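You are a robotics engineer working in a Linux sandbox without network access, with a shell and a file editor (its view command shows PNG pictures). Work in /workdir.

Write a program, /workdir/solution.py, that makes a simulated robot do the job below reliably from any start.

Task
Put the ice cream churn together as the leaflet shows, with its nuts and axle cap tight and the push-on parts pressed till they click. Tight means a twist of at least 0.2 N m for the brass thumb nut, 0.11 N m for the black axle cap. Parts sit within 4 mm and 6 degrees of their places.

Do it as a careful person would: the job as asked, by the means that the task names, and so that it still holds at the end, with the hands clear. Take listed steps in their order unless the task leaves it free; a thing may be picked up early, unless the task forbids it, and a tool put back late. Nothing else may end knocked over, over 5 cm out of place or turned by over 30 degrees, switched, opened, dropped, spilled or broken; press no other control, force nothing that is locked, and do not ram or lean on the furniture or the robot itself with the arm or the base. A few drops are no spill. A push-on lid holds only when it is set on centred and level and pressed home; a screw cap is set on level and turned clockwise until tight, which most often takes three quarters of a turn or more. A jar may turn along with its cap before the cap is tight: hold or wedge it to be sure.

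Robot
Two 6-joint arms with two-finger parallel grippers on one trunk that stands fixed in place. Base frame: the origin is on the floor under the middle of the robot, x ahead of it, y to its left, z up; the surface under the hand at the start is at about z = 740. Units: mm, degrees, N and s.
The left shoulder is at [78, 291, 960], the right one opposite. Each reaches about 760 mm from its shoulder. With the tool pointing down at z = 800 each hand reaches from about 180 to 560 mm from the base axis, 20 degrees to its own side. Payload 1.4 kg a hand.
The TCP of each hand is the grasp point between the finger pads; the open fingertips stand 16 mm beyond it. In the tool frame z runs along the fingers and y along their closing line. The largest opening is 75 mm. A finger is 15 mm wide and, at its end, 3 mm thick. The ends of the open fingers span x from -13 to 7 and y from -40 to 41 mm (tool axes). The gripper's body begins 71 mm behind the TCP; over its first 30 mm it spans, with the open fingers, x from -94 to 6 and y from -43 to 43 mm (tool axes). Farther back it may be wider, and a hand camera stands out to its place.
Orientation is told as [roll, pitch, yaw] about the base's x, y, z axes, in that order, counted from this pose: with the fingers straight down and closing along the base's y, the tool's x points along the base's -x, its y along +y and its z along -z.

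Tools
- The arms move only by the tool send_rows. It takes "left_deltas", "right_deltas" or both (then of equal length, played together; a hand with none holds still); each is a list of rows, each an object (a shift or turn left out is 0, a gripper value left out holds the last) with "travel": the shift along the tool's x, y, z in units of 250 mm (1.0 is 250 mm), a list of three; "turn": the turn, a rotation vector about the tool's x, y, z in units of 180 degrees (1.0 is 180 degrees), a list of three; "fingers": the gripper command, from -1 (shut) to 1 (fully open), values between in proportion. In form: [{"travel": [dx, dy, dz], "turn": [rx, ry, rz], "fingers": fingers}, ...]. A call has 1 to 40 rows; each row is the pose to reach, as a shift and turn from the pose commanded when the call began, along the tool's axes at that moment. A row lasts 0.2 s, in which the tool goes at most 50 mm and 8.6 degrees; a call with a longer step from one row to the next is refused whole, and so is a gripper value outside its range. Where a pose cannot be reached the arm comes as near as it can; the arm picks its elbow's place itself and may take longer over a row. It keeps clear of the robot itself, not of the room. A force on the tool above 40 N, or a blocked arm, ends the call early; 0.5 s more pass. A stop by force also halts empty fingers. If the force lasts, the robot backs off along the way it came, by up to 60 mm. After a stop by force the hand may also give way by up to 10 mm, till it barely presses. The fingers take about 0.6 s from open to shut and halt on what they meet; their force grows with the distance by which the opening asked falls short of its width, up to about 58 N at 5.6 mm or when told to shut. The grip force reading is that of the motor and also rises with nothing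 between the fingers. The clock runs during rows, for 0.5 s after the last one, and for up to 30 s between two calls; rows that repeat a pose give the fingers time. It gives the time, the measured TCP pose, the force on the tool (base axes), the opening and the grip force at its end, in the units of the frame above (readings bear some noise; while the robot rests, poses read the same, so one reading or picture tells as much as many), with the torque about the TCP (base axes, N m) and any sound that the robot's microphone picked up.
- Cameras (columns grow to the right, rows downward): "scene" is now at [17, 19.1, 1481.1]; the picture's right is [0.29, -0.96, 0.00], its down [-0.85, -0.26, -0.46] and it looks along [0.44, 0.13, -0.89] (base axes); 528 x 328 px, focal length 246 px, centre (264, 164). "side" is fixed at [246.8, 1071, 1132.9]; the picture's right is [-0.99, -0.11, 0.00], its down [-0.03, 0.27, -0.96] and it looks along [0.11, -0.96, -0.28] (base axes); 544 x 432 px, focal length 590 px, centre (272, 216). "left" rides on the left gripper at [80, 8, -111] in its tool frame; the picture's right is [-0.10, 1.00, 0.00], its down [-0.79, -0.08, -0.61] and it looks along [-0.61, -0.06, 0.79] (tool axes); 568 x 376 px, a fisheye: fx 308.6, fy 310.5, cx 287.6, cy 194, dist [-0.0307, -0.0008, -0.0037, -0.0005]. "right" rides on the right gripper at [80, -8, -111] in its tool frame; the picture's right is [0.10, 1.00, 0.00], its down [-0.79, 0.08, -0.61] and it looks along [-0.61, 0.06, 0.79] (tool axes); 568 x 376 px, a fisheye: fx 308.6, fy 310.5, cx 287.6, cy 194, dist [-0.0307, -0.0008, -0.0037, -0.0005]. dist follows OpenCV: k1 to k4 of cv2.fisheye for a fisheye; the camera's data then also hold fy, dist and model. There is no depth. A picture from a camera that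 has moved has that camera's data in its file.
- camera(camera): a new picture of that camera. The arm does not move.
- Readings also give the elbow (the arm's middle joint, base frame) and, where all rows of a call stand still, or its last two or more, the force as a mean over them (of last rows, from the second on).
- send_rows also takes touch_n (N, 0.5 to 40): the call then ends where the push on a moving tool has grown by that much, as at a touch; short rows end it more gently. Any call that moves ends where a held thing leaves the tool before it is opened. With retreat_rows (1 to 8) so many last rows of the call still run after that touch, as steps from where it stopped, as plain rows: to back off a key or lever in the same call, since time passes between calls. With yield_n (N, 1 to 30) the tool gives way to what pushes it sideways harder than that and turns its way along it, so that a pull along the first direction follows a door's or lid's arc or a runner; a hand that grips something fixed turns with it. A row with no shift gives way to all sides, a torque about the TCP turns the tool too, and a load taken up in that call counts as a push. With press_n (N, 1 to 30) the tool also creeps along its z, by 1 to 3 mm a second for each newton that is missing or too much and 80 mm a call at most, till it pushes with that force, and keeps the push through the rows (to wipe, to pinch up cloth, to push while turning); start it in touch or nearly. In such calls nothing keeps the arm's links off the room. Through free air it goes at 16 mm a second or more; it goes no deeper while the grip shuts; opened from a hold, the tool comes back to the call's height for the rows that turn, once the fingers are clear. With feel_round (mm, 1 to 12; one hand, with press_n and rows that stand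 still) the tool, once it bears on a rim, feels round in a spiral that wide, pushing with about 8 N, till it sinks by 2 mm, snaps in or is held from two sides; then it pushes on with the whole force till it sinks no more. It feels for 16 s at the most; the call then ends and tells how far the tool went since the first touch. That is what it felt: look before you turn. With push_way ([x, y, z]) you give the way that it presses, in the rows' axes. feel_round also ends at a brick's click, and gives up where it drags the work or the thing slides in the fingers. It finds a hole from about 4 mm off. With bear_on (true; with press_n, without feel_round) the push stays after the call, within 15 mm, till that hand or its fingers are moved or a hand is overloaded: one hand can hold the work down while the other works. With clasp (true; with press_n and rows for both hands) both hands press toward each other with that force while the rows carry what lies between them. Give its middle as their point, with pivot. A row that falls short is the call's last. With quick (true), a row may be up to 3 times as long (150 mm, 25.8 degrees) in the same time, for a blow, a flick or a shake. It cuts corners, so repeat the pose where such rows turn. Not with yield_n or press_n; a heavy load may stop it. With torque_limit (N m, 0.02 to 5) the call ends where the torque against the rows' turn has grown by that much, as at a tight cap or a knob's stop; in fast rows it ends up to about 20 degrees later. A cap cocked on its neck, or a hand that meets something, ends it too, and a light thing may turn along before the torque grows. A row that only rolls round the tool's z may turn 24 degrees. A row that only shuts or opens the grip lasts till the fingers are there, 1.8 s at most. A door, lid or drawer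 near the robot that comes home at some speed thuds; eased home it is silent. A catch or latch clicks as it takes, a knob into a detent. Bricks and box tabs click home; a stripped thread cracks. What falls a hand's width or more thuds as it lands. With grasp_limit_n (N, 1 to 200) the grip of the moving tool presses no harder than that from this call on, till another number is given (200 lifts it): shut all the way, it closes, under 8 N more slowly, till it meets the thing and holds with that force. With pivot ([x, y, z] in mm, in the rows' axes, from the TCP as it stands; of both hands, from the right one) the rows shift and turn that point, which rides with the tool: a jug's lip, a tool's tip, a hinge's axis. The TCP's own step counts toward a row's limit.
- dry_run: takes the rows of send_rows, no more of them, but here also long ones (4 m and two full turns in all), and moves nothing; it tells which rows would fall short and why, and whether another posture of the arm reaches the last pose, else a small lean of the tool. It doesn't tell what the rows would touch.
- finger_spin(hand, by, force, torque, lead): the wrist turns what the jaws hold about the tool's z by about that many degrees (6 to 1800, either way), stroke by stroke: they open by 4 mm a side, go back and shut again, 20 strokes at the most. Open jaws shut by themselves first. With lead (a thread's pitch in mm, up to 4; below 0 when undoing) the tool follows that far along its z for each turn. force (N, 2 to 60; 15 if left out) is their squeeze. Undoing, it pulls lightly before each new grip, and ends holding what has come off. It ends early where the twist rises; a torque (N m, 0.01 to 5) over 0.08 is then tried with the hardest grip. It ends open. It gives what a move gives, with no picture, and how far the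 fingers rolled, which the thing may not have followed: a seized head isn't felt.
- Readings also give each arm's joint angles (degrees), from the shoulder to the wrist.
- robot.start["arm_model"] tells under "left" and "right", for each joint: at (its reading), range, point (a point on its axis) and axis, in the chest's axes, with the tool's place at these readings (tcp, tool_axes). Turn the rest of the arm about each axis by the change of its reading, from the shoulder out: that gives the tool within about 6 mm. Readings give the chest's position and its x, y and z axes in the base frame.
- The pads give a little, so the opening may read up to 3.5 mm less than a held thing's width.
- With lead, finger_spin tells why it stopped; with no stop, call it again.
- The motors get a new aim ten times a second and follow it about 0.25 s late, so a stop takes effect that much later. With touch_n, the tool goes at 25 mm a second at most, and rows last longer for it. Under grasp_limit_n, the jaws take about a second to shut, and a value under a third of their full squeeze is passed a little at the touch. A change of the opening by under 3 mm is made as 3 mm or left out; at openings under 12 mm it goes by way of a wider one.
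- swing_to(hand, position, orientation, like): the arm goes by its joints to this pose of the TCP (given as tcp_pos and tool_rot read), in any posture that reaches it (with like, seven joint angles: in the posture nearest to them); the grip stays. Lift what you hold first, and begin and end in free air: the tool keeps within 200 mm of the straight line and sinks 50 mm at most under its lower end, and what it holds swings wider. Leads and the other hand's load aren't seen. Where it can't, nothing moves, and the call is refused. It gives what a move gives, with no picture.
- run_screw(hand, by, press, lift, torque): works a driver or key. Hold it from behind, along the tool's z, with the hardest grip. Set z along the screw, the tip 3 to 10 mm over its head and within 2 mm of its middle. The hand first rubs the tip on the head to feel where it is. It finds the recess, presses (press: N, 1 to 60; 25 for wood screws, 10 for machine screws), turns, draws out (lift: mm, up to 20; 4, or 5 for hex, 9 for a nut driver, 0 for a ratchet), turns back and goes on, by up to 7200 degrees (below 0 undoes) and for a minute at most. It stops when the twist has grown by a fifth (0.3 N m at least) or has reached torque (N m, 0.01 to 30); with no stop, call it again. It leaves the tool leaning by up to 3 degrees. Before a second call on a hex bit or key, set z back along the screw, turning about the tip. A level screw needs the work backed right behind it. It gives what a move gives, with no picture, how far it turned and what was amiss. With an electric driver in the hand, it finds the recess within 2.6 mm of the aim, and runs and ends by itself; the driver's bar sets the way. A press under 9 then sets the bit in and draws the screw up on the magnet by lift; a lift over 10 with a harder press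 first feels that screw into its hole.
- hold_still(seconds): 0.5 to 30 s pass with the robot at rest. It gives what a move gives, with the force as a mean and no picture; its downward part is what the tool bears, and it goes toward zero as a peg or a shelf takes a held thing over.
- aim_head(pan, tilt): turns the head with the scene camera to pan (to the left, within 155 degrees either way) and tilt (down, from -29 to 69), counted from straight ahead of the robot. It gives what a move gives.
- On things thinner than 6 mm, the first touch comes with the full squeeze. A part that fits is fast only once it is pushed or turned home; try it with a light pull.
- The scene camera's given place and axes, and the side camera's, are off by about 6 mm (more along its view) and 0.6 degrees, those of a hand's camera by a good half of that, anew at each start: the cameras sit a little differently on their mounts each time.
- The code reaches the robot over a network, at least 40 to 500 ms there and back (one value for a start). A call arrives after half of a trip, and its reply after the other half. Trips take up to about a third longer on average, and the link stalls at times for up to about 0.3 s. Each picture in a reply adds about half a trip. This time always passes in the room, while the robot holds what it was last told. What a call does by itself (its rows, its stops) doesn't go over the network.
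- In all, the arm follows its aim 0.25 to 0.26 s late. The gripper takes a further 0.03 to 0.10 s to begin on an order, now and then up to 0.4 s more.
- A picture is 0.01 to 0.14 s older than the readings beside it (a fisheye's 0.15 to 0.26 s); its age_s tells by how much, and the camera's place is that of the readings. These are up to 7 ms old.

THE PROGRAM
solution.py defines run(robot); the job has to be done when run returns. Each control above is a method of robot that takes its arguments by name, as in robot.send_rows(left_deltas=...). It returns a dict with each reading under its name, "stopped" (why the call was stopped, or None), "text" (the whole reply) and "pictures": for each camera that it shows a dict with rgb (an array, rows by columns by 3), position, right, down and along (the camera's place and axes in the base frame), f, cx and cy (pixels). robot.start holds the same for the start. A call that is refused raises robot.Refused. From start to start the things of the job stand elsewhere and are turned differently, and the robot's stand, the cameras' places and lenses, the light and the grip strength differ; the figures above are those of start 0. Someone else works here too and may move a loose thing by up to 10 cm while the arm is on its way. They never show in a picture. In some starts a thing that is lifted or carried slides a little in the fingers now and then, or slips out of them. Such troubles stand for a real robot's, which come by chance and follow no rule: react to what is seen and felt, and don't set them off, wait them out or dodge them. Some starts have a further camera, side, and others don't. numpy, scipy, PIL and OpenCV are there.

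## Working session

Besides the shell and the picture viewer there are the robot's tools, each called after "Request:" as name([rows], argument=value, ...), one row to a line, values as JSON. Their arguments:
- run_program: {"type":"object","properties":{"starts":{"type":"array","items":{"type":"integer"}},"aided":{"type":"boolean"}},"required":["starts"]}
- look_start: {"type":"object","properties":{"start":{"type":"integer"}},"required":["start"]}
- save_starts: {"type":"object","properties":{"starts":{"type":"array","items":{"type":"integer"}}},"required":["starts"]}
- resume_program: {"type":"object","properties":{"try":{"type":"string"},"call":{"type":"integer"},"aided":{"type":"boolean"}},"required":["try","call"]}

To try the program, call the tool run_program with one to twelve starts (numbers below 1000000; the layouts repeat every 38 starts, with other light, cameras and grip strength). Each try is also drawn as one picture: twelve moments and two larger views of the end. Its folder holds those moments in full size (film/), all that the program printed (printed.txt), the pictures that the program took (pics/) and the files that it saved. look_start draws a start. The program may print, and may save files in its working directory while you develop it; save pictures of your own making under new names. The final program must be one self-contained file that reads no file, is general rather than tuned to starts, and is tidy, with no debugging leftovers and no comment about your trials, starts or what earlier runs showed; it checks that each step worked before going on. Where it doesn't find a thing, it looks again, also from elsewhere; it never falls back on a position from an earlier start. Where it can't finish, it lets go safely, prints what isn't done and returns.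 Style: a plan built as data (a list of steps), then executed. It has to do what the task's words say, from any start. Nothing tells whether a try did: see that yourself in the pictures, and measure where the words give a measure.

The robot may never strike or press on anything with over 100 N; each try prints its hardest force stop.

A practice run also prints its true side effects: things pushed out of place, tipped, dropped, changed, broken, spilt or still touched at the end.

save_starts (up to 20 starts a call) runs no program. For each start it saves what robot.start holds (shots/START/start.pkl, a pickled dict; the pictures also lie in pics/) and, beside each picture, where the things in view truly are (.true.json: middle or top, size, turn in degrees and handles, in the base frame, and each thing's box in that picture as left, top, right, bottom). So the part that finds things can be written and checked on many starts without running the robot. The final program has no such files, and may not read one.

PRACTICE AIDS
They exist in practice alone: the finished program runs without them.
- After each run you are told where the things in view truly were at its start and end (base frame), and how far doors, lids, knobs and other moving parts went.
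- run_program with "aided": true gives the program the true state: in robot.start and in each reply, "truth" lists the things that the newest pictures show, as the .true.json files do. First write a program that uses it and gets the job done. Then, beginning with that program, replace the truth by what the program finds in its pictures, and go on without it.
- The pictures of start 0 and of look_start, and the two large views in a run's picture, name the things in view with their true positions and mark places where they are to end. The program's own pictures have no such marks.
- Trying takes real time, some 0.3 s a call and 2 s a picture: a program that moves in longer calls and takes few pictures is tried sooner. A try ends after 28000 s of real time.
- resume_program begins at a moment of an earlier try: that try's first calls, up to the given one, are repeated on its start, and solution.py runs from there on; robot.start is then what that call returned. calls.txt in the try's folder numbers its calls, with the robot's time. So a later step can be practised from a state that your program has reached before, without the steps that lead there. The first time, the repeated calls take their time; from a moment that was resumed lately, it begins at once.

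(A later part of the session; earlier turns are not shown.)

```bash
cd /workdir && cat src/c_view.py src/d_shape.py
```

```text
# ---------------------------------------------------------------- pictures

FINGER = np.array([(6, 27, -68), (6.44, 22.75, -50), (6.11, 7.51, -12.66), (5.95, 2.68, 14.87), (5.57, 0, 14.44),
                   (-4.81, 0, 14.58), (-14.82, 0, 4), (-25.07, 0.45, -8), (-46.41, 1.94, -32), (-80, 2, -70)])


def sample(image, pixels):
    flat = np.asarray(pixels, np.float32).reshape(-1, 2)
    rows = np.pad(flat, ((0, 512 - len(flat) % 512), (0, 0))).reshape(-1, 512, 2)
    out = cv2.remap(image, rows, None, cv2.INTER_LINEAR, borderMode=cv2.BORDER_CONSTANT)
    return out.reshape((-1,) + image.shape[2:])[:len(flat)].reshape(pixels.shape[:-1] + image.shape[2:])


def grain(rgb, clear):
    """For each pixel: cosine and sine of twice the direction of its edge, if any, and whether it is clear."""
    u, v = (cv2.Sobel(rgb, cv2.CV_32F, i, 1 - i, scale=0.125) for i in (1, 0))
    uu, vv, uv = (cv2.transform(a * b, np.ones((1, 3))) * clear for a, b in ((u, u), (v, v), (u, v)))
    return cv2.merge([(vv - uu) / (uu + vv + 50), -2 * uv / (uu + vv + 50), np.float32(clear)])


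class View:
    """A picture of a hand's fisheye camera, with the posture that it was taken in."""

    SCATTER = np.array([0.3, 0.3, 0.3, 0.07, 0.07, 0.07])

    def __init__(self, arm, picture):
        self.arm, self.q, self.swing, self.opening = arm, arm.q, arm.swing, arm.opening
        self.rgb = np.asarray(picture["rgb"], np.uint8)
        self.smooth = cv2.GaussianBlur(self.rgb, (0, 0), 0.6)
        self.focal = np.array([picture["f"], picture["fy"]], np.float32)
        self.centre = np.array([picture["cx"], picture["cy"]], np.float32)
        self.dist = [float(k) for k in picture["dist"]]
        self.nudge = np.zeros(6)
        self.place()

    def place(self):
        """`nudge` is what this one picture lies off the calibrated arm."""
        self.camera = self.arm.calibration.tool(self.q, self.swing) @ self.arm.calibration.mount @ twist(self.nudge)
        self.tool = self.camera @ inv(self.arm.calibration.mount)

    @cached_property
    def clear(self):
        """1 where the picture shows the room, 0 on the gripper and the border."""
        mask = np.zeros(self.rgb.shape[:2], np.uint8)
        cv2.circle(mask, tuple(map(int, self.centre)), 315, 1, -1)
        mask[:3] = mask[-3:] = mask[:, :3] = mask[:, -3:] = 0
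        finger = FINGER + self.opening / 2 * Y
        palm = np.array([(0, -45, -62), (0, 45, -62), (6, 66, -66), (-15, 66, -100), (-15, -66, -100), (6, -66, -66)])
        for corners in (finger, finger * [1, -1, 1], palm):
            points = np.linspace(corners, np.roll(corners, -1, 0), 6, axis=1).reshape(-1, 3)
            outline = [np.int32(self.project(apply(inv(self.arm.calibration.mount), points)).round())]
            cv2.polylines(cv2.fillPoly(mask, outline, 0), outline, True, 0, 6)
        return mask

    @cached_property
    def grain(self):
        """The picture's grain, blurred and at half size."""
        return cv2.resize(cv2.GaussianBlur(grain(self.smooth, self.clear), (0, 0), 1), None, fx=0.5, fy=0.5)

    def bend(self, theta):
        k, t = self.dist, np.minimum(theta * theta, 2.5)
        return 1 + t * (k[0] + t * (k[1] + t * (k[2] + t * k[3])))

    def project(self, p):
        """Pixels of points given in the camera's frame."""
        r = np.hypot(p[..., 0], p[..., 1]) + 1e-6
        theta = np.arctan2(r, p[..., 2])
        return p[..., :2] * (theta * self.bend(theta) / r)[..., None] * self.focal + self.centre

    def rays(self, pixels):
        flat = (pixels - self.centre) / self.focal
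        theta = norm(flat)
        for _ in range(4):
            theta = norm(flat) / self.bend(theta)
        return np.concatenate([unit(flat) * np.sin(theta)[..., None], np.cos(theta)[..., None]], -1)


def camera_slopes(arm, views):
    """How each view's camera moves, in its own frame, with each of the arm's errors."""
    q, swing = np.array([v.q for v in views]), np.array([v.swing for v in views])
    cameras = np.array([c.tool(q, swing) @ c.mount for c in
                        [arm.calibration] + [arm.calibration.changed(0.01 * e) for e in np.eye(18)]])
    mine = np.array([v.arm is arm for v in views])
    return np.moveaxis(untwist(inv(cameras[0]) @ cameras[1:]), 0, -1) / 0.01 * mine[:, None, None]


def matched_rays(views):
    """Pairs of views and the rays along which both see the same detail."""
    sift, found = cv2.SIFT_create(500, contrastThreshold=0.025), []
    for view in views:
        keys, marks = sift.detectAndCompute(cv2.cvtColor(view.rgb, cv2.COLOR_RGB2GRAY), view.clear)
        found.append((np.array([k.pt for k in keys]) - 0.25, marks))
    pairs, rays = [], []
    for i, j in itertools.combinations(range(len(views)), 2):
        if min(len(found[i][0]), len(found[j][0])) > 1:
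            for best, second in cv2.BFMatcher().knnMatch(found[i][1], found[j][1], k=2):
                a, b = found[i][0][best.queryIdx], found[j][0][best.trainIdx]
                if best.distance < 0.7 * second.distance and norm(a - b) > 8:
                    pairs.append((i, j))
                    rays.append((views[i].rays(a), views[j].rays(b)))
    return np.array(pairs), np.array(rays)


def calibrate_by_details(arms, views):
    """First calibration: rays to the same detail have to meet."""
    pairs, rays = matched_rays(views)

    def misses(cameras):
        way = (cameras[pairs][..., :3, :3] @ rays[..., None])[..., 0]
        base = unit(origin(cameras)[pairs[:, 0]] - origin(cameras)[pairs[:, 1]])
        planes = np.cross(way, base[:, None])
        return np.degrees(dot(planes[:, 0], way[:, 1]) / norm(norm(planes)))

    spread = np.tile(Calibration.SPREAD, len(arms))
    for scale in np.geomspace(3, 0.15, 12):
        cameras = np.array([v.camera for v in views])
        slopes = np.concatenate([camera_slopes(arm, views) for arm in arms], -1)
        miss = misses(cameras)
        slope = np.array([misses(cameras @ twist(0.01 * s)) - miss for s in np.moveaxis(slopes, -1, 0)]).T / 0.01
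        off = np.concatenate([arm.calibration.errors - Calibration.USUAL for arm in arms])
        step = np.zeros(len(off))
        for _ in range(4):
            weight = 0.3 / (scale ** 2 + (miss + slope @ step) ** 2) / (1 + ((miss + slope @ step) / scale / 3) ** 2)
            step = -np.linalg.solve(slope.T * weight @ slope + np.diag(spread ** -2),
                                    slope.T * weight @ miss + off / spread ** 2)
        for arm, change in zip(arms, step.reshape(len(arms), -1)):
            arm.calibration = arm.calibration.changed(change)
        for view in views:
            view.place()
    return len(miss), np.mean(abs(miss) < 0.3)


# ---------------------------------------------------------------- shapes

# A sharp rim shows from all sides, a soft one only against what lies behind it.
NONE, SHARP, SOFT = range(3)


class Shape:
    """A solid of upright tubes and blocks, with sample points on its edges."""

    def __init__(self, step):
        self.step, self.tubes, self.blocks = step, [], []
        self.edges, self.soft_edges, self.walls = np.zeros((0, 2, 3)), np.zeros((0, 2, 3)), np.zeros((0, 5))

    def spaced(self, length):
        count = max(1, int(length / self.step + 0.01))
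        return (np.arange(count)[:, None] + 0.5) / count

    def lines(self, *corners):
        corners = np.array(corners, float)
        for a, b in zip(corners, corners[1:]):
            points = a + self.spaced(norm(b - a)) * (b - a)
            self.edges = np.r_[self.edges, np.stack([points, 0 * points + unit(b - a)], 1)]
        return self

    def ring(self, r, z, x=0, rim=SHARP):
        turns = rz(360 * self.spaced(max(2 * np.pi * r, 14 * self.step))[:, 0])
        points = np.stack([r * axis(turns, 0) + [x, 0, z], axis(turns, 1)], 1)
        if rim == SHARP:
            self.edges = np.r_[self.edges, points]
        elif rim == SOFT:
            self.soft_edges = np.r_[self.soft_edges, points]
        return self

    def tube(self, r, z0, z1, x=0, bore=0, rims=(SHARP, SHARP)):
        """`r` and `bore` are radii, or pairs of them for foot and top."""
        r, bore = np.broadcast_to(r, 2), np.broadcast_to(bore, 2)
        self.tubes.append((x, z0, z1, r, bore))
        for radius, z, rim in zip([*r, *bore], (z0, z1) * 2, rims * 2):
            if radius:
                self.ring(radius, z, x, rim)
        t = self.spaced(z1 - z0)
        self.walls = np.r_[self.walls, [x, 0, z0, r[0], (r[1] - r[0]) / (z1 - z0)] + t * [0, 0, z1 - z0, r[1] - r[0], 0]]
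        return self

    def block(self, *spans):
        low, high = np.sort(spans).T
        self.blocks.append(((low + high) / 2, (high - low) / 2))
        for a, b in itertools.combinations(itertools.product(*spans), 2):
            if np.not_equal(a, b).sum() == 1:
                self.lines(a, b)
        return self

    def finish(self):
        """Drops the edges where pieces merge, and scatters points through the solid."""
        points, along = self.edges[:, :1], self.edges[:, 1:]
        around = np.radians(np.arange(5, 360, 15))[:, None]
        across = unit(np.cross(along, [0.3, 0.5, 0.8]))
        probes = points + 0.3 * (np.cos(around) * across + np.sin(around) * np.cross(along, across))
        filled = (self.distance(probes) < 0).mean(1)
        self.edges = self.edges[(abs(filled - 0.5) > 0.1) & (filled < 0.95)]
        self.hull = np.r_[self.edges[:, 0], self.soft_edges[:, 0],
                          *[self.walls[:, :3] + self.walls[:, 3:4] * way for way in (X, -X, Y, -Y)]]
        low, high = self.hull.min(0), self.hull.max(0)
        self.centre = (low + high) / 2
        self.radius = norm(self.hull - self.centre).max()
        cloud = np.random.default_rng(0).uniform(low, high, (6000, 3))
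        self.core = cloud[self.distance(cloud) < -0.7]
        return self

    def distance(self, p):
        """Distance of points from the solid, negative inside."""
        gaps = [abs(p - centre) - half for centre, half in self.blocks]
        for x, z0, z1, r, bore in self.tubes:
            out, z = np.hypot(p[..., 0] - x, p[..., 1]), p[..., 2]
            wall = out - np.interp(z, (z0, z1), r)
            if bore[0]:
                wall = np.maximum(wall, np.interp(z, (z0, z1), bore) - out)
            gaps.append(np.stack([wall, np.maximum(z0 - z, z - z1)], -1))
        return np.min([norm(np.maximum(g, 0)) + np.minimum(g.max(-1), 0) for g in gaps], 0)

    def hides(self, p, eye, skin=0.15):
        """Whether the solid stands between each point and the eye."""
        way, hidden = eye - p + 1e-6, np.zeros(len(p), bool)
        for centre, half in self.blocks:
            middle, span = (centre - p) / way, (half - skin) / abs(way)
            hidden |= np.maximum((middle - span).max(1), 0) < np.minimum((middle + span).min(1), 1)
        for x, z0, z1, r, bore in self.tubes:
            start = p - x * X
            ends = np.sort(np.clip(([[z0 + skin], [z1 - skin]] - p[:, 2]) / way[:, 2], 0, 1), 0)
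            nearest = np.clip(-dot(start[:, :2], way[:, :2]) / dot(way[:, :2], way[:, :2]), *ends)
            stops = start + np.r_[ends, [nearest]][..., None] * way
            out, z = norm(stops[..., :2]), stops[..., 2]
            through = (out < np.interp(z, (z0, z1), bore) + skin).all(0)
            hidden |= (ends[0] < ends[1]) & (out < np.interp(z, (z0, z1), r) - skin).any(0) & ~through
        return hidden

    def outline(self, eye):
        """Points and directions of the edges and contours that the eye sees."""
        middle, r, flare = self.walls[:, :3], self.walls[:, 3:4], self.walls[:, 4:]
        cosine = (r[:, 0] + flare[:, 0] * (eye - middle)[:, 2]) / (norm((eye - middle)[:, :2]) + 1e-6)
        soft = self.soft_edges[:, 0]
        found = [self.edges, self.soft_edges[self.distance(soft + unit(soft - eye)) > 0.01]]
        for sign in (-1, 1):
            out = axis(rz(heading(eye - middle) + sign * np.degrees(np.arccos(np.clip(cosine, -1, 1)))), 0)
            found.append(np.stack([middle + r * out, unit(flare * out + UP)], 1)[abs(cosine) < 0.95])
        found = np.concatenate(found)
        found = found[abs(dot(found[:, 1], unit(eye - found[:, 0]))) < 0.97]
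        return found[~self.hides(found[:, 0], eye)].transpose(1, 0, 2)


def pail_shape():
    s = Shape(6).tube((70.3, 78), 0, 111.5, bore=(62.3, 69.8)).tube(66, 0, 8, rims=(NONE, NONE))
    s.tube(50.2, 8, 13.3, bore=44.3, rims=(NONE, SHARP))
    for z in (18.7, 28.6, 85.2, 95.2):
        s.ring(71.4 + 0.069 * z, z)
    s.step = 2.5
    for k in (-1, 1):
        s.block((k * 76.8, k * 102), (-14, 14), (124, 129)).block((k * 76.8, k * 81.8), (-14, 14), (84, 129))
        s.tube(4, 129, 149, k * 90, rims=(SHARP, NONE))
    s.finish().core = np.c_[*grid((-98, -82, 82, 98), (-10, -7, 7, 10), 127)]
    return s


def dasher_shape():
    s = Shape(4)
    for reach, height in [((27.3, 37), (0, 71)), ((-37, -27.3), (0, 71)), ((-37, 37), (0, 8)), ((-37, 37), (61.7, 71))]:
        s.block(reach, (-2, 2), height).block((-2, 2), reach, height)
    s.tube(4, 0, 71, rims=(NONE, NONE)).step = 1.5
    return s.tube(7, 71, 88).tube(4, 88, 138, rims=(NONE, NONE)).finish()


def bridge_shape():
    s = Shape(3).block((-103, 103), (-16, 16), (0, 8)).block((-20, 64), (-27, 27), (8, 12))
    return s.tube(4, 12, 49, 36, rims=(SHARP, NONE)).finish().ring(4.7, 8, -90).ring(4.7, 8, 90).ring(5.8, 12)


def gear_shape(teeth, height, bore, hubs=()):
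    pitch, corners = 0.9 * teeth, []
    for tooth in rz(np.arange(teeth) * 360 / teeth):
        corners += list(apply(tooth, [(pitch - 2, -1.9, height), (pitch + 1.7, -0.7, height),
                                      (pitch + 1.7, 0.7, height), (pitch - 2, 1.9, height)]))
    s = Shape(2).tube(pitch - 0.6, 0, height, bore=bore, rims=(NONE, NONE)).ring(bore, 0).ring(bore, height)
    s.walls[:, 3] = pitch + 1.5
    for r, z0, z1 in hubs:
        s.tube(r, z0, z1, bore=bore, rims=(NONE, SHARP))
    return s.finish().lines(*corners, corners[0])


def cover_shape():
    s = Shape(3).block((-45, 45), (-30, 30), (0, 19)).finish()
    s.step = 1.5
    return s.ring(11.9, 19, 14)


def crank_shape():
    s = Shape(2.5).tube(14, 0, 10, bore=8.3).block((10, 55), (-6.6, 6.6), (0, 9.5)).tube(11, 0, 9.5, 60)
    return s.tube(3.8, 9.5, 24, 60, rims=(SHARP, NONE)).finish()


def grip_shape():
    s = Shape(2).tube(11, 0, 15, bore=4.5, rims=(SHARP, NONE)).tube((11, 12), 15, 30, rims=(NONE, SOFT))
    return s.tube((12, 8), 30, 36, rims=(NONE, SOFT)).tube((8, 1), 36, 38, rims=(NONE, NONE)).finish()


def leaflet_shape():
    s = Shape(100)
    for z in range(0, 270, 45):
        s.block((0.36 * z, 193), (-210, 210), (z, z + 45))
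    return s.finish()


def finger_shape(opening):
    """The outline of both fingers as the hand's camera sees it."""
    s = Shape(2.5)
    for sign in (-1, 1):
        s.lines(*(FINGER[1:-1] + opening / 2 * Y) * [1, sign, 1])
    return s


SHAPES = {
    "leaflet": leaflet_shape(),
    "pail": pail_shape(),
    "can": Shape(4).tube(42, 0, 100, bore=39).tube(40, 0, 3, rims=(NONE, NONE)).finish(),
    "dasher": dasher_shape(),
    "lid": Shape(3).tube(45, 0, 8, rims=(NONE, SHARP)).tube(13, 8, 21.5, bore=4.9).finish(),
    "bridge": bridge_shape(),
    "nut": Shape(2).tube(13.3, 0, 14.6, bore=4.2).finish(),
    "large gear": gear_shape(26, 9.5, 4.3, [(10.3, 9.5, 15), (7.8, 15, 28)]),
    "small gear": gear_shape(14, 10, 4.1),
    "cover": cover_shape(),
    "crank": crank_shape(),
    "grip": grip_shape(),
    "cap": Shape(2).tube(11.8, 0, 11.8, rims=(SOFT, SOFT)).tube((11.8, 4), 11.8, 15.5, rims=(NONE, SOFT)).finish(),
}
```

```bash
cd /workdir && cat src/e_fit.py src/f_find.py
```

```text
# ---------------------------------------------------------------- fitting shapes to pictures

LOOSE = (8, 8, 5, 5, 5, 30)


def carry(t):
    """Matrix that tells a small shift and turn of the frame `t` in the frame around it."""
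    r = t[:3, :3]
    return np.block([[r, np.radians(np.cross(origin(t), r.T).T)], [0 * r, r]])


def edge_offsets(view, pixels, normals, reach):
    """How far from each pixel the picture has an edge, along the normal, and how strong that is."""
    steps = np.arange(-reach - 1, reach + 1.01, 0.5)
    across = pixels[:, None] + steps[:, None] * normals[:, None]
    along = (normals[:, ::-1] * [-1.2, 1.2])[:, None]
    strips = sample(view.smooth, np.array([across - along, across, across + along])).astype(np.float32)
    rise = norm((strips[:, :, 2:] - strips[:, :, :-2]).mean(0))
    slant = norm(strips[2] - strips[0])[:, 2:-2] / 2.4
    before, peak, after, steps = rise[:, :-2], rise[:, 1:-1], rise[:, 2:], steps[2:-2]
    merit = np.sqrt(peak) * np.exp(-1.4 * (steps / reach) ** 2) * ((peak > before) & (peak >= after) & (peak > 4 + slant))
    best = np.arange(len(pixels)), merit.argmax(1)
    shift = (before - after)[best] / np.minimum((before - 2 * peak + after)[best], -1e-6) / 4
    return np.where(merit[best] > 0, [steps[best[1]] + shift, peak[best]], 0)


def edge_terms(view, placed, points, directions, reach, masked=True):
    """For edge points of a thing that is `placed` in the camera's frame: how each moves with the
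    thing, how far it is off the picture's edge (px), and how much it counts."""
    p = apply(placed, points)
    seen = sample(view.clear, view.project(p)) >= masked
    pixels = view.project(p[seen])
    slopes = (view.project(p[seen, None] + 0.01 * placed[:3, :3].T) - pixels[:, None]) / 0.01
    normals = unit((directions[seen, :, None] * slopes).sum(1))[:, ::-1] * [-1, 1]
    slopes = dot(slopes, normals[:, None])
    offsets, strength = edge_offsets(view, pixels, normals, reach)
    scale = 0.15 + 0.25 * reach
    weights = strength ** 2 / (strength ** 2 + 100) / (scale ** 2 + offsets ** 2)
    return np.c_[slopes, np.radians(np.cross(points[seen], slopes))], offsets, weights


def calibrate_mount(arm, views):
    """Finds where the fingers truly stand before their camera."""
    points, directions = finger_shape(views[0].opening).edges.transpose(1, 0, 2)
    mount = arm.calibration.mount
    for reach in (24, 16, 10, 6, 4, 2, 2, 1.5):
        terms = [edge_terms(view, inv(mount), points, directions, reach, masked=False) for view in views]
        slopes, offsets, weights = map(np.concatenate, zip(*terms))
        normal = slopes.T * weights @ slopes + np.diag([0, 0, 0, 50, 50, 50])
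        mount = twist(-np.linalg.solve(normal, slopes.T * weights @ offsets)) @ mount
    arm.calibration = Calibration(arm.side, mount)
    return np.median(abs(offsets))


class Thing:
    """A part and its pose: in the room, or in the tool frame of the arm that holds it."""

    def __init__(self, kind, place):
        self.kind, self.shape, self.pose, self.holder, self.match = kind, SHAPES[kind], place, None, 0.0
        self.expect(place, LOOSE)

    def expect(self, place, spread, frame=np.eye(4)):
        """Tells the fits where it should be, and how far it may stray in a frame that is fixed to it."""
        self.expected, self.spread, self.frame = place, np.array(spread, float), frame

    def expect_at_rest(self, spread):
        """Expects it flat on the table or on a board, if it nearly is."""
        up = self.pose[2, :3]
        flat = np.sign(up[2]) * UP if abs(up[2]) > 0.7 else unit(up * [1, 1, 0])
        place = self.pose @ pose(self.shape.centre, turn(np.degrees(np.cross(flat, up)))) @ pose(-self.shape.centre)
        foot = apply(place, self.shape.hull)[:, 2].min() if flat[2] < 1 else place[2, 3]
        drop = min(TABLE - foot, BOARD - foot, key=abs)
        if angle(up, flat) * self.shape.radius < 100 and abs(drop) < 6:
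            self.expect(at(z=drop) @ place, (8, 8, spread, spread, spread, 30), pose(rotation=place[:3, :3].T))
        else:
            self.expect(self.pose, LOOSE)

    def distance(self, points):
        return self.shape.distance(apply(inv(self.pose), points))

    def seen_from(self, view):
        return inv(view.arm.calibration.mount if self.holder else view.camera) @ self.pose

    def terms(self, view, others, reach):
        placed = self.seen_from(view)
        middle = apply(placed, self.shape.centre)
        if self.holder not in (None, view.arm) or middle[2] + self.shape.radius < 0.55 * norm(middle) \
                or norm(middle) > 450 + 2 * self.shape.radius:
            return np.zeros((0, 6)), np.zeros(0), np.zeros(0)
        points, directions = self.shape.outline(origin(inv(placed)))
        for other in others:
            if other is not self and other.holder in (None, view.arm) and other.kind != "cover":
                there = other.seen_from(view)
                centre = apply(there, other.shape.centre)
                if np.radians(angle(centre, middle)) < 1.2 * (other.shape.radius / norm(centre) + self.shape.radius / norm(middle)):
                    free = ~other.shape.hides(apply(inv(there) @ placed, points), origin(inv(there)))
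                    points, directions = points[free], directions[free]
        return edge_terms(view, placed, points, directions, reach)


def adjust(views, things, reaches, others=(), arms=(), steady=False):
    """Fits the things, and the calibration of `arms`, to the edges in the views. Each round looks
    for edges within its reach (px). Leaves in `match` the share of each thing's edges that were seen."""
    first_arm, first_view = 6 * len(things), 6 * len(things) + 18 * len(arms)
    size = first_view + 6 * len(views)
    for reach in reaches:
        normal, pull, tally = np.zeros((size, size)), np.zeros(size), np.zeros((len(things), 2))

        def add(rows, slopes, offsets, weights):
            normal[:] += rows.T @ (slopes.T * weights @ slopes) @ rows
            pull[:] += rows.T @ (slopes.T * weights @ offsets)

        for i, thing in enumerate(things):
            off = untwist(inv(thing.pose @ thing.frame) @ thing.expected @ thing.frame)
            add(np.eye(6, size, 6 * i), carry(inv(thing.frame)), off, 1 / (thing.spread ** 2 + off ** 2 / 6))
        for i, arm in enumerate(arms):
            add(np.eye(18, size, first_arm + 18 * i), np.eye(18),
                Calibration.USUAL - arm.calibration.errors, Calibration.SPREAD ** -2)
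        moves = np.concatenate([np.zeros((len(views), 6, first_arm)), *[camera_slopes(arm, views) for arm in arms],
                                np.eye(6 * len(views)).reshape(len(views), 6, -1)], -1)
        for j, view in enumerate(views):
            add(np.eye(6, size, first_view + 6 * j), np.eye(6), -view.nudge, View.SCATTER ** -2)
            for i, thing in enumerate(things):
                slopes, offsets, weights = thing.terms(view, others, reach)
                if len(offsets):
                    rows = np.eye(6, size, 6 * i) - (0 if thing.holder else carry(inv(thing.seen_from(view))) @ moves[j])
                    add(rows, slopes, offsets, weights / (1 + len(offsets) / 150))
                    tally[i] += (weights * (0.15 + 0.25 * reach) ** 2).sum(), len(offsets)
        step, free = np.zeros(size), first_view if steady else size
        step[:free] = np.linalg.solve(normal[:free, :free], pull[:free])
        for thing, change, (hits, count) in zip(things, step[:first_arm].reshape(-1, 6), tally):
            thing.pose, thing.match, thing.sightings = thing.pose @ twist(change), hits / (count + 10), count
        for arm, change in zip(arms, step[first_arm:first_view].reshape(-1, 18)):
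            arm.calibration = arm.calibration.changed(change)
        for view, change in zip(views, step[first_view:].reshape(-1, 6)):
            if not steady:
                view.nudge = view.nudge + change
                view.place()


# ---------------------------------------------------------------- finding things

# Ranges of hue, saturation and lightness, from the logarithms of red / green, blue / green and green.
GREEN = (-185, -125), (0.2, 9), (0, 9)
WOOD = (-100, -15), (0.11, 9), (0, 9)
PAPER = (-200, 160), (0, 0.11), (4.9, 9)
TINTS = {"pail": GREEN, "can": None, "dasher": None, "lid": None, "bridge": GREEN,
         "large gear": ((-92, -76), (0.5, 9), (0, 9)), "crank": GREEN, "nut": ((-86, -64), (0.5, 9), (0, 9)),
         "small gear": ((-64, -36), (0.65, 9), (0, 9)), "grip": ((-22, 15), (0.45, 9), (0, 9)),
         "cap": ((-200, 160), (0, 0.4), (0, 4.3)), "cover": None}
# By how many degrees each part can be turned about its axis and look the same.
PERIODS = {"pail": 180, "can": 1, "dasher": 90, "lid": 1, "bridge": 360, "large gear": 360 / 26, "crank": 360,
           "nut": 1, "small gear": 360 / 14, "grip": 1, "cap": 1, "cover": 360}
UPRIGHT, LYING, UPSIDE_DOWN = rx([0, 90, 180])


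def tinted(rgb, tint):
    red, green, blue = np.moveaxis(np.log(rgb + np.float32(6)), -1, 0)
    hue = (np.degrees(np.arctan2(blue - green, red - green)) + 200) % 360 - 200
    values = hue, np.hypot(red - green, blue - green), green
    return np.all([(low <= value) & (value <= high) for value, (low, high) in zip(values, tint)], 0)


def tint_share(views, points, tint, farthest=600):
    """For each point, the share of the views that show it in this tint."""
    hits, count = np.zeros((2,) + points.shape[:-1], np.float32)
    for view in views:
        p = apply(np.float32(inv(view.camera)), np.float32(points))
        near = (norm(p) < farthest) & (p[..., 2] > 0.45 * norm(p))
        pixels = view.project(p[near])
        seen = sample(view.clear, pixels)
        hits[near] += seen * tinted(sample(view.smooth, pixels), tint)
        count[near] += seen
    return hits / (count + 0.3)


@cache
def sketch(kind, direction):
    """A few of a part's edges as they show from one direction."""
    shape = SHAPES[kind]
    way = unit(np.array(np.unravel_index(direction, (5, 5, 5))) - 1.97)
    edges = shape.outline(shape.centre + 350 * way)
    return np.float32(edges[:, np.int32(np.arange(64) * 0.618034 % 1 * edges.shape[1])])


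def edge_score(views, kind, poses):
    """How well the pictures' edges run along those of a part at each of the poses."""
    shape, (hits, count) = SHAPES[kind], np.zeros((2, len(poses)))
    for view in views:
        middle = apply(inv(view.camera), apply(poses, shape.centre))
        near = np.flatnonzero((norm(middle) < 450 + 2 * shape.radius) & (middle[:, 2] > 0.55 * norm(middle)))
        if len(near):
            placed = np.float32(inv(view.camera) @ poses[near])
            ways = np.int32(np.round(2 * unit(origin(inv(placed)) - shape.centre))) + 2
            keys, which = np.unique(ways @ [25, 5, 1], return_inverse=True)
            edges = np.array([sketch(kind, key) for key in keys])[which]
            pixels = view.project(apply(placed, edges[:, 0]))
            u, v = np.moveaxis(view.project(apply(placed, edges.sum(1))) - pixels, -1, 0)
            straight, slanted, seen = np.moveaxis(sample(view.grain, pixels / 2 - 0.25), -1, 0)
            hits[near] += (((u * u - v * v) * straight + 2 * u * v * slanted) / (u * u + v * v + 1e-6)).sum(1)
            count[near] += seen.sum(1)
    return hits / (count + 64)


def best_apart(poses, scores, count, gap):
    """The best poses that differ from each other by the gap (mm, on a 30 mm lever)."""
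    marks, scores, chosen = apply(poses, 30 * np.eye(3)).reshape(-1, 9), scores.copy(), []
    for _ in range(count):
        chosen.append(scores.argmax())
        scores[norm(marks - marks[chosen[-1]]) < gap * 1.7] -= 9
    return poses[chosen]


class Chart:
    """What some views show of a patch of the table, as seen from straight above, level by level."""

    CELL, STOREY, MARGIN = 3.0, 8.0, 50

    def __init__(self, views, low, high):
        self.views, self.levels = views, {}
        x, y = np.meshgrid(*[np.arange(a, b, self.CELL, np.float32) for a, b in zip(low[:2], high[:2])])
        self.spots = np.stack([x, y, 0 * x], -1)

    def padded(self, layer):
        return np.pad(cv2.GaussianBlur(layer, (0, 0), 0.7), self.MARGIN)

    def shifted(self, layer, by):
        column, row = np.int32(np.round(by[:2] / self.CELL)) + self.MARGIN
        return layer[row:row + self.spots.shape[0], column:column + self.spots.shape[1]]

    def edges(self, z):
        level = round((z - TABLE - 4) / self.STOREY) * self.STOREY + TABLE + 4
        if level not in self.levels:
            total = 0
            for view in self.views:
                p = apply(np.float32(inv(view.camera) @ at(z=level)), self.spots)
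                pixels = view.project(p)
                clear = sample(view.clear, pixels) * (norm(p) < 600)
                total = total + grain(sample(view.smooth, pixels) // 2, cv2.erode(clear, None))
            self.levels[level] = [self.padded(total[..., i] / (total[..., 2] + 1.5)) for i in (0, 1)]
        return self.levels[level]

    def guesses(self, kind, rest, known):
        """Poses in which a part that rests this way up may well stand."""
        shape = SHAPES[kind]
        rest = rest @ pose(-shape.centre)
        rest = at(z=TABLE + 6 - apply(rest, shape.hull)[:, 2].min()) @ rest
        points, directions = sketch(kind, np.int32(np.round(2 * rest[2, :3]) + 2) @ [25, 5, 1])
        core = apply(rest, shape.core[:24])
        colour = self.padded(tint_share(self.views, self.spots + np.median(core[:, 2]) * UP, TINTS[kind])) if TINTS[kind] else None
        poses, scores = [], []
        for spin in rz(np.arange(0, PERIODS[kind] if rest[2, 2] ** 2 > 0.5 else 360, 7.5)):
            score = 0
            for p, (u, v, _) in zip(apply(spin @ rest, points[:40]), rotate(spin @ rest, directions)):
                straight, slanted = (self.shifted(layer, p) for layer in self.edges(p[2]))
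                score = score + straight * np.float32((u * u - v * v) / 40) + slanted * np.float32(u * v / 20)
            if colour is not None:
                for p in apply(spin, core):
                    score = score + self.shifted(colour, p) * np.float32(0.5 / len(core))
                for p in apply(rz(np.arange(0, 360, 30)), (shape.radius + 8) * X):
                    score = score - self.shifted(colour, p) * np.float32(0.5 / 12)
            peaks = (score >= cv2.dilate(score, np.ones((5, 5)))) & (score > 0.3 * score.max())
            poses.append(pose(self.spots[peaks]) @ spin @ rest)
            scores.append(score[peaks])
        poses, scores = np.concatenate(poses), np.concatenate(scores)
        best = np.argsort(-scores)[:3000]
        for other in known:
            best = best[other.distance(apply(poses[best], shape.centre)) > 12]
        return best_apart(poses[best], scores[best], 12, 10) if len(best) else poses[:0]


def search(chart, kind, known, rests):
    """The likeliest pose of a part on the chart, or None."""
    shape, views, rng = SHAPES[kind], chart.views, np.random.default_rng(1)

    def colour(poses):
        return tint_share(views, apply(poses, shape.core[:20]), TINTS[kind]).mean(-1) if TINTS[kind] else 0.8

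    def score(poses):
        askew = wrap(angle(axis(poses), UP), 90) / 45
        return (edge_score(views, kind, poses) + 0.15) * (colour(poses) + 0.2) * (1 - 0.4 * askew ** 2)

    poses = np.concatenate([chart.guesses(kind, rest, known) for rest in rests])
    if not len(poses):
        return None
    tilt = min(10, 300 / shape.radius)
    for size, count in (1, 12), (0.8, 8), (0.6, 6), (0.45, 5), (0.3, 4), (0.2, 4):
        moves = rng.normal(size=(len(poses), 50, 6)) * [1.5, 1.5, 3, 10 if kind == "bridge" else tilt, tilt, tilt] * size
        moves[:, 0] = 0
        tries = poses[:, None] @ pose(shape.centre) @ twist(moves) @ pose(-shape.centre)
        scores = score(tries.reshape(-1, 4, 4)).reshape(len(poses), -1)
        elite = np.take_along_axis(moves, np.argsort(-scores)[:, :5, None], 1)
        poses = poses @ pose(shape.centre) @ twist(np.average(elite, 1, [6, 3, 2, 1, 1])) @ pose(-shape.centre)
        poses = best_apart(poses, scores.max(1), count, 4)
    found = [Thing(kind, place) for place in poses]
    for thing in found:
        adjust(views, [thing], (3, 2, 1.5), known, steady=True)
        thing.colour = colour(thing.pose)
        thing.match *= (thing.colour + 0.2) * thing.sightings / (thing.sightings + 0.5 * len(shape.hull))
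    found.sort(key=lambda thing: -thing.match)
    found[0].rivals = found[1:]
    return found[0]


def find_leaflet(chart):
    """The leaflet shows on the table as a long pale strip with wood before it."""
    pale = np.subtract(*[tint_share(chart.views, chart.spots + (TABLE + 4) * UP, tint, 800) for tint in (PAPER, WOOD)])
    x, y, yaw = grid(np.arange(450, 950, 8), np.arange(-300, 500, 8), np.arange(-30, 31, 3))
    marks = [(dx, dy, np.sign(dx)) for dx in (-8, 8, -20, 20) for dy in range(-200, 201, 50)]
    marks += [(10, k * dy, weight) for k in (-1, 1) for dy, weight in ((203, 2), (222, -2), (240, -2), (270, -2))]
    start = x + 1j * y - complex(*chart.spots[0, 0, :2])
    score = sum(weight * sample(pale, ((start + complex(dx, dy) * 1j ** (yaw / 90)) / chart.CELL)[:, None].view(float))
                for dx, dy, weight in marks)
    best = score.argmax()
    return Thing("leaflet", at(x[best], y[best], TABLE) @ rz(yaw[best]))
```

```bash
cd /workdir && cat src/g_arm.py src/h_room.py
```

```text
# ---------------------------------------------------------------- moving an arm

class Trouble(Exception):
    """A step did not go as planned."""


class Arm:
    """Drives one arm by its joints, making up for their softness and friction."""

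    STIFFNESS = np.radians([80, 80, 80, 10, 10, 10])
    FRICTION = np.array([0.25, 0.8, 0.45, 0.45, 0.4, 0.4])
    PARKED = np.array([-50, -5, 100, 80, 90, 0.0])
    WIDEST = 75.0

    def __init__(self, robot, name):
        self.robot, self.name, self.side = robot, name, SIDES[name]
        self.q, self.swing, self.held, self.fingers = np.zeros(6), 0, None, 1.0
        self.read(robot.start)
        self.aim, self.drift = self.q, np.eye(4)
        self.lags = np.outer([-1, 1], self.FRICTION)
        picture = self.lens = robot.start["pictures"].get(name) or self.picture()
        u, _, v = np.linalg.svd(np.transpose([picture["right"], picture["down"], picture["along"]]))
        self.calibration = Calibration(self.side, inv(links(self.side, self.q)[-1]) @ pose(picture["position"], u @ v))

    def read(self, reply):
        roll, pitch, yaw = reply[self.name + "_tool_rot"]
        q = joints_for(self.side, pose(reply[self.name + "_tcp_pos"]) @ rz(yaw) @ ry(pitch) @ rx(roll) @ ry(180))
        if abs(q[0] - self.q[0]) > 0.15:
            self.swing = np.sign(q[0] - self.q[0])
        self.q, self.opening, self.reply = q, reply[self.name + "_gripper_width"], reply

    @property
    def tool(self):
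        """The tool's true pose; `drift` is what the last picture showed it to be off the calibration."""
        return self.drift @ self.calibration.tool(self.q, self.swing)

    def joints(self, tool):
        return self.calibration.joints(inv(self.drift) @ tool, self.swing)

    def picture(self):
        return self.robot.camera(camera=self.name)["pictures"][self.name]

    def look(self):
        return View(self, self.picture())

    def play(self, aims, **options):
        """Sends one row for each set of joint aims. Returns what the replies said."""
        aims, said = np.clip(aims, JOINT_RANGE[:, 0] + 0.3, JOINT_RANGE[:, 1] - 0.3), ""
        if np.isnan(aims).any():
            raise Trouble("a pose is out of reach")
        for some in np.split(aims, range(20, len(aims), 20)):
            steps = untwist(inv(links(self.side, self.aim)[-1]) @ links(self.side, some)[-1])
            rows = [{"travel": list(s[:3] / 250), "turn": list(s[3:] / 180), "fingers": self.fingers} for s in steps]
            self.read(self.robot.send_rows(**{self.name + "_deltas": rows}, **options))
            self.aim, said = some[-1], said + self.reply["text"]
            if self.reply["stopped"]:
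                self.aim = self.q
                raise Trouble(f"the {self.name} arm was stopped: {self.reply['stopped']}")
        return said

    def glide(self, aims, speed=1.0, rest=1):
        """Leads the aim through these joint angles at a share of the full speed, then rests some rows."""
        aims = np.vstack([self.aim, aims])
        fine = np.vstack([np.linspace(a, b, 12, endpoint=False) for a, b in zip(aims, aims[1:])] + [aims[-1]])
        tools = links(self.side, np.nan_to_num(fine))[-1]
        steps = untwist(inv(tools[:-1]) @ tools[1:])
        gone = np.r_[0, np.cumsum(np.maximum(norm(steps[:, :3]) / 45, norm(steps[:, 3:]) / 8))] / speed
        marks = np.linspace(0, gone[-1], int(gone[-1]) + 2)[1:]
        return self.play(np.transpose([np.interp(np.r_[marks, [gone[-1]] * rest], gone, j) for j in fine.T]))

    def lag(self, way):
        """How far the aim has to lead each joint to move it that way (-1, 0 or 1)."""
        return self.lags.mean(0) + way * (self.lags[1] - self.lags[0]) / 2

    def move(self, postures, speed=1.0, rest=1):
        """Moves through free air, and learns how far the joints trail their aims."""
        postures = np.vstack([self.q, postures])
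        moves = np.diff(postures, axis=0)
        leads = self.lag(np.sign(moves))
        self.glide(np.stack([postures[:-1] + leads, postures[1:] + leads], 1).reshape(-1, 6), speed, rest)
        for lags, way in zip(self.lags, (-1, 1)):
            lags += 0.6 * np.clip(postures[-1] - self.q, -0.3, 0.3) * (np.sign(moves[-1]) == way)

    def slide(self, tool, speed=0.3, rest=1):
        """Moves the tool along a straight line."""
        way = untwist(inv(self.tool) @ tool)
        self.move(self.joints(self.tool @ twist(np.linspace(0, way, int(norm(way) / 12) + 2)[1:])), speed, rest)

    def settle(self, tool, point, within, raised=0.0, tries=6):
        """Brings a point of the tool frame exactly to where this pose has it, but for `raised`
        degrees of the shoulder. The stiff joints stay where they stick once they are near."""
        lift = raised * np.eye(6)[1]
        for _ in range(tries):
            off = self.joints(tool) - self.q - lift
            off[abs(off) < [0.25, 0.15, 0.25, 0.5, 0.5, 0.25]] = 0
            spots = apply(self.drift @ self.calibration.tool(self.q + lift + off + np.eye(3, 6, 3) * [[1], [1], [0]],
                                                             np.sign(off[0]) or self.swing), point)[:, :2]
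            slopes, miss = (spots[:2] - spots[2]).T, apply(tool, point)[:2] - spots[2]
            if norm(miss) < within and not off.any():
                break
            trim = np.linalg.solve(slopes.T @ slopes + 0.3 * np.eye(2), slopes.T @ miss)
            off[3:5] += trim * (abs(trim) > within / 8)
            self.move(self.q + off, 0.03)

    def effort(self, point, force, moment=np.zeros(3)):
        """How far the aim has to lead the joints for a force at a point and a moment."""
        return joint_torques(self.side, links(self.side, self.q), point, force, moment) / self.STIFFNESS

    def wrench(self, point):
        """Force and moment that the joints exert about a point, their friction included."""
        units = np.array([self.effort(point, e[:3], e[3:]) for e in np.eye(6)])
        return np.linalg.solve(units.T, self.aim - self.q - self.lag(0))

    def open(self, width):
        self.fingers = float(min(width, self.WIDEST) * 2 / self.WIDEST - 1)
        self.play([self.aim] * 3)

    def shut(self, force):
        self.fingers = -1.0
        self.play([self.aim] * 7, grasp_limit_n=force)


def hand_balls(opening):
    """Balls (x, y, z, radius) in the tool frame that cover fingers, gripper and camera."""
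    balls = []
    for z, back, thick, count in [(13, -4.5, 3, 4), (8, -9, 4, 4), (2, -14, 5, 5), (-6, -20, 6.5, 5), (-16, -27, 9, 5),
                                  (-28, -35, 14, 4), (-42, -47, 20, 4), (-58, -68, 26, 4)]:
        balls += [(x, sign * (opening + thick) / 2, z, thick / 2)
                  for x in np.linspace(back, 7 - thick / 2, count) for sign in (-1, 1)]
    balls += [(x, y, -80, 17) for x in (-80, -56, -32, -8) for y in (-40, -20, 0, 20, 40)]
    balls += [(-44, 0, z, 42) for z in (-115, -150, -185)]
    return np.array(balls + [(15, 0, -118, 14), (45, 0, -120, 14), (70, 0, -120, 16), (96, 0, -126, 27)])


# ---------------------------------------------------------------- keeping clear, and looking

class Room:
    """The arms and everything known to stand around them."""

    def __init__(self, robot):
        self.arms = [Arm(robot, name) for name in SIDES]
        self.things, self.rng = [], np.random.default_rng(0)

    def clearance(self, arm, q, opening=None, spare=(), load=True):
        """Least gap between the arm, with what it holds, and the things not spared. The gap of the
        upper parts counts less, since they are less surely placed."""
        frames = arm.calibration.stand @ np.array(links(arm.side, np.nan_to_num(q) + arm.calibration.zeros))
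        balls = hand_balls(arm.opening if opening is None else opening)
        if arm.held and load:
            hull = arm.held.shape.hull
            hull = apply(arm.held.pose, hull[::len(hull) // 70 + 1])
            balls = np.r_[balls, np.c_[hull, np.zeros(len(hull))]]
        forearm = np.linspace(origin(frames[2]), origin(frames[3]), 6, axis=-2)
        points = np.concatenate([apply(frames[-1], balls[:, :3]), forearm], -2)
        radii = np.r_[balls[:, 3] + 4 * (balls[:, 2] < -50), [50] * 6]
        shelf = norm(np.maximum(points[..., ::2] - [140, 860], 0))
        gaps = np.minimum(shelf, norm(points[..., :2]) - 50) - radii
        gaps = np.minimum(gaps, np.where((radii < 3) & ("table" in spare), 99, points[..., 2] - BOARD - radii))
        for thing in self.things:
            if thing not in spare and not thing.holder:
                near = norm(points - apply(thing.pose, thing.shape.centre)) < thing.shape.radius + radii + 25
                if near.any():
                    gaps[near] = np.minimum(gaps[near], thing.distance(points[near]) - np.broadcast_to(radii, near.shape)[near])
        return gaps.min(-1)

    def passable(self, arm, a, b, gaps):
        """Whether the way between two postures keeps clear; near its ends their own gaps will do."""
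        length = norm((b - a) * [8, 8, 6, 4, 3, 2])
        gone = np.linspace(0, length, int(length / 12) + 3)
        need = np.minimum(np.minimum(gaps[0] + gone / 8, gaps[1] + gone[::-1] / 8) - 0.5, 15)
        return (self.clearance(arm, np.linspace(a, b, len(gone))) >= need).all()

    def route(self, arm, goal):
        ends = np.array([arm.q, goal])
        gaps = self.clearance(arm, ends)
        if self.passable(arm, *ends, gaps):
            return [goal]
        for size in (3, 6, 10, 15, 22, 30):
            stops = []
            for end, gap in zip(ends, gaps):
                near = end + size * self.rng.normal([0, -1, 0, 0, 0, 0], [0.5, 0.5, 0.8, 1, 0.3, 0.3], (12, 6))
                near = np.clip(near, JOINT_RANGE[:, 0] + 3, JOINT_RANGE[:, 1] - 3)
                stops.append([q for q in near[self.clearance(arm, near) > 20][:5] if self.passable(arm, end, q, (gap, 20))])
            for a, b in sorted(itertools.product(*stops), key=lambda pair: norm(pair[0] - pair[1])):
                if self.passable(arm, a, b, (20, 20)):
                    return [a, b, goal]
        raise Trouble("no clear way was found")

    def go(self, arm, goal, rest=1):
        """Moves to a posture along a clear way, slowly at its end."""
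        way = np.vstack([arm.q, self.route(arm, goal)])
        arm.drift = np.eye(4)
        arm.move(way[1:], 0.7 if arm.held else 1, rest)

    def viewpoints(self, arm, marks, distance, count, like):
        """Clear postures, not far from `like`, that show the marks from different sides."""
        n, middle, mount = 3000, marks.mean(0), arm.calibration.mount
        out = heading(middle - [60, 300 * arm.side, 0])
        lean = rz(out) @ ry(-self.rng.uniform(-10, 45, n)) @ rx(self.rng.normal(0, 12, n))
        facing = lean @ rz(self.rng.uniform(-115, 115, n)) @ ry(180) @ pose(rotation=mount[:3, :3])
        ray = unit(np.c_[self.rng.normal(0, 0.15, n), self.rng.uniform(-0.45, 0.05, n), np.ones(n)])
        cameras = pose(middle) @ facing @ pose(-ray * distance * self.rng.uniform(0.9, 1.35, (n, 1)))
        q = arm.calibration.rough_joints(cameras @ inv(mount))
        ways = unit(origin(cameras) - middle)
        keep = np.flatnonzero((joint_margin(q) > 3) & (ways[:, 2] > 0.4))[:400]
        keep = keep[self.clearance(arm, q[keep]) > 20]
        if not len(keep):
            raise Trouble("there is no place to look from")
        q, cameras, ways = q[keep], cameras[keep], ways[keep]
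        p = apply(inv(cameras), marks).reshape(-1, 3)
        lens = View(arm, arm.lens)
        seen = sample(lens.clear, lens.project(p)) > 0
        for thing in self.things:
            if thing.holder is arm:
                seen &= ~thing.shape.hides(apply(inv(thing.pose) @ mount, p), origin(inv(thing.pose) @ mount))
            elif not thing.holder and thing.kind != "cover":
                eyes = np.repeat(origin(inv(thing.pose) @ cameras), len(marks), 0)
                seen &= ~thing.shape.hides(np.tile(apply(inv(thing.pose), marks), (len(q), 1)), eyes)
        merit = 3 * seen.reshape(len(q), -1).mean(1) - norm(q - like) / 120 - norm(origin(cameras) - middle) / distance
        chosen = []
        for _ in range(count):
            chosen.append(merit.argmax())
            merit = merit - 1.2 * np.exp(-(angle(ways, ways[chosen[-1]]) / 28) ** 2)
        return q[chosen[::-1]]

    def look_at(self, arm, marks, distance, count, like):
        views = []
        for q in self.viewpoints(arm, marks, distance, count, like):
            self.go(arm, q, rest=3)
            views.append(arm.look())
        return views
```

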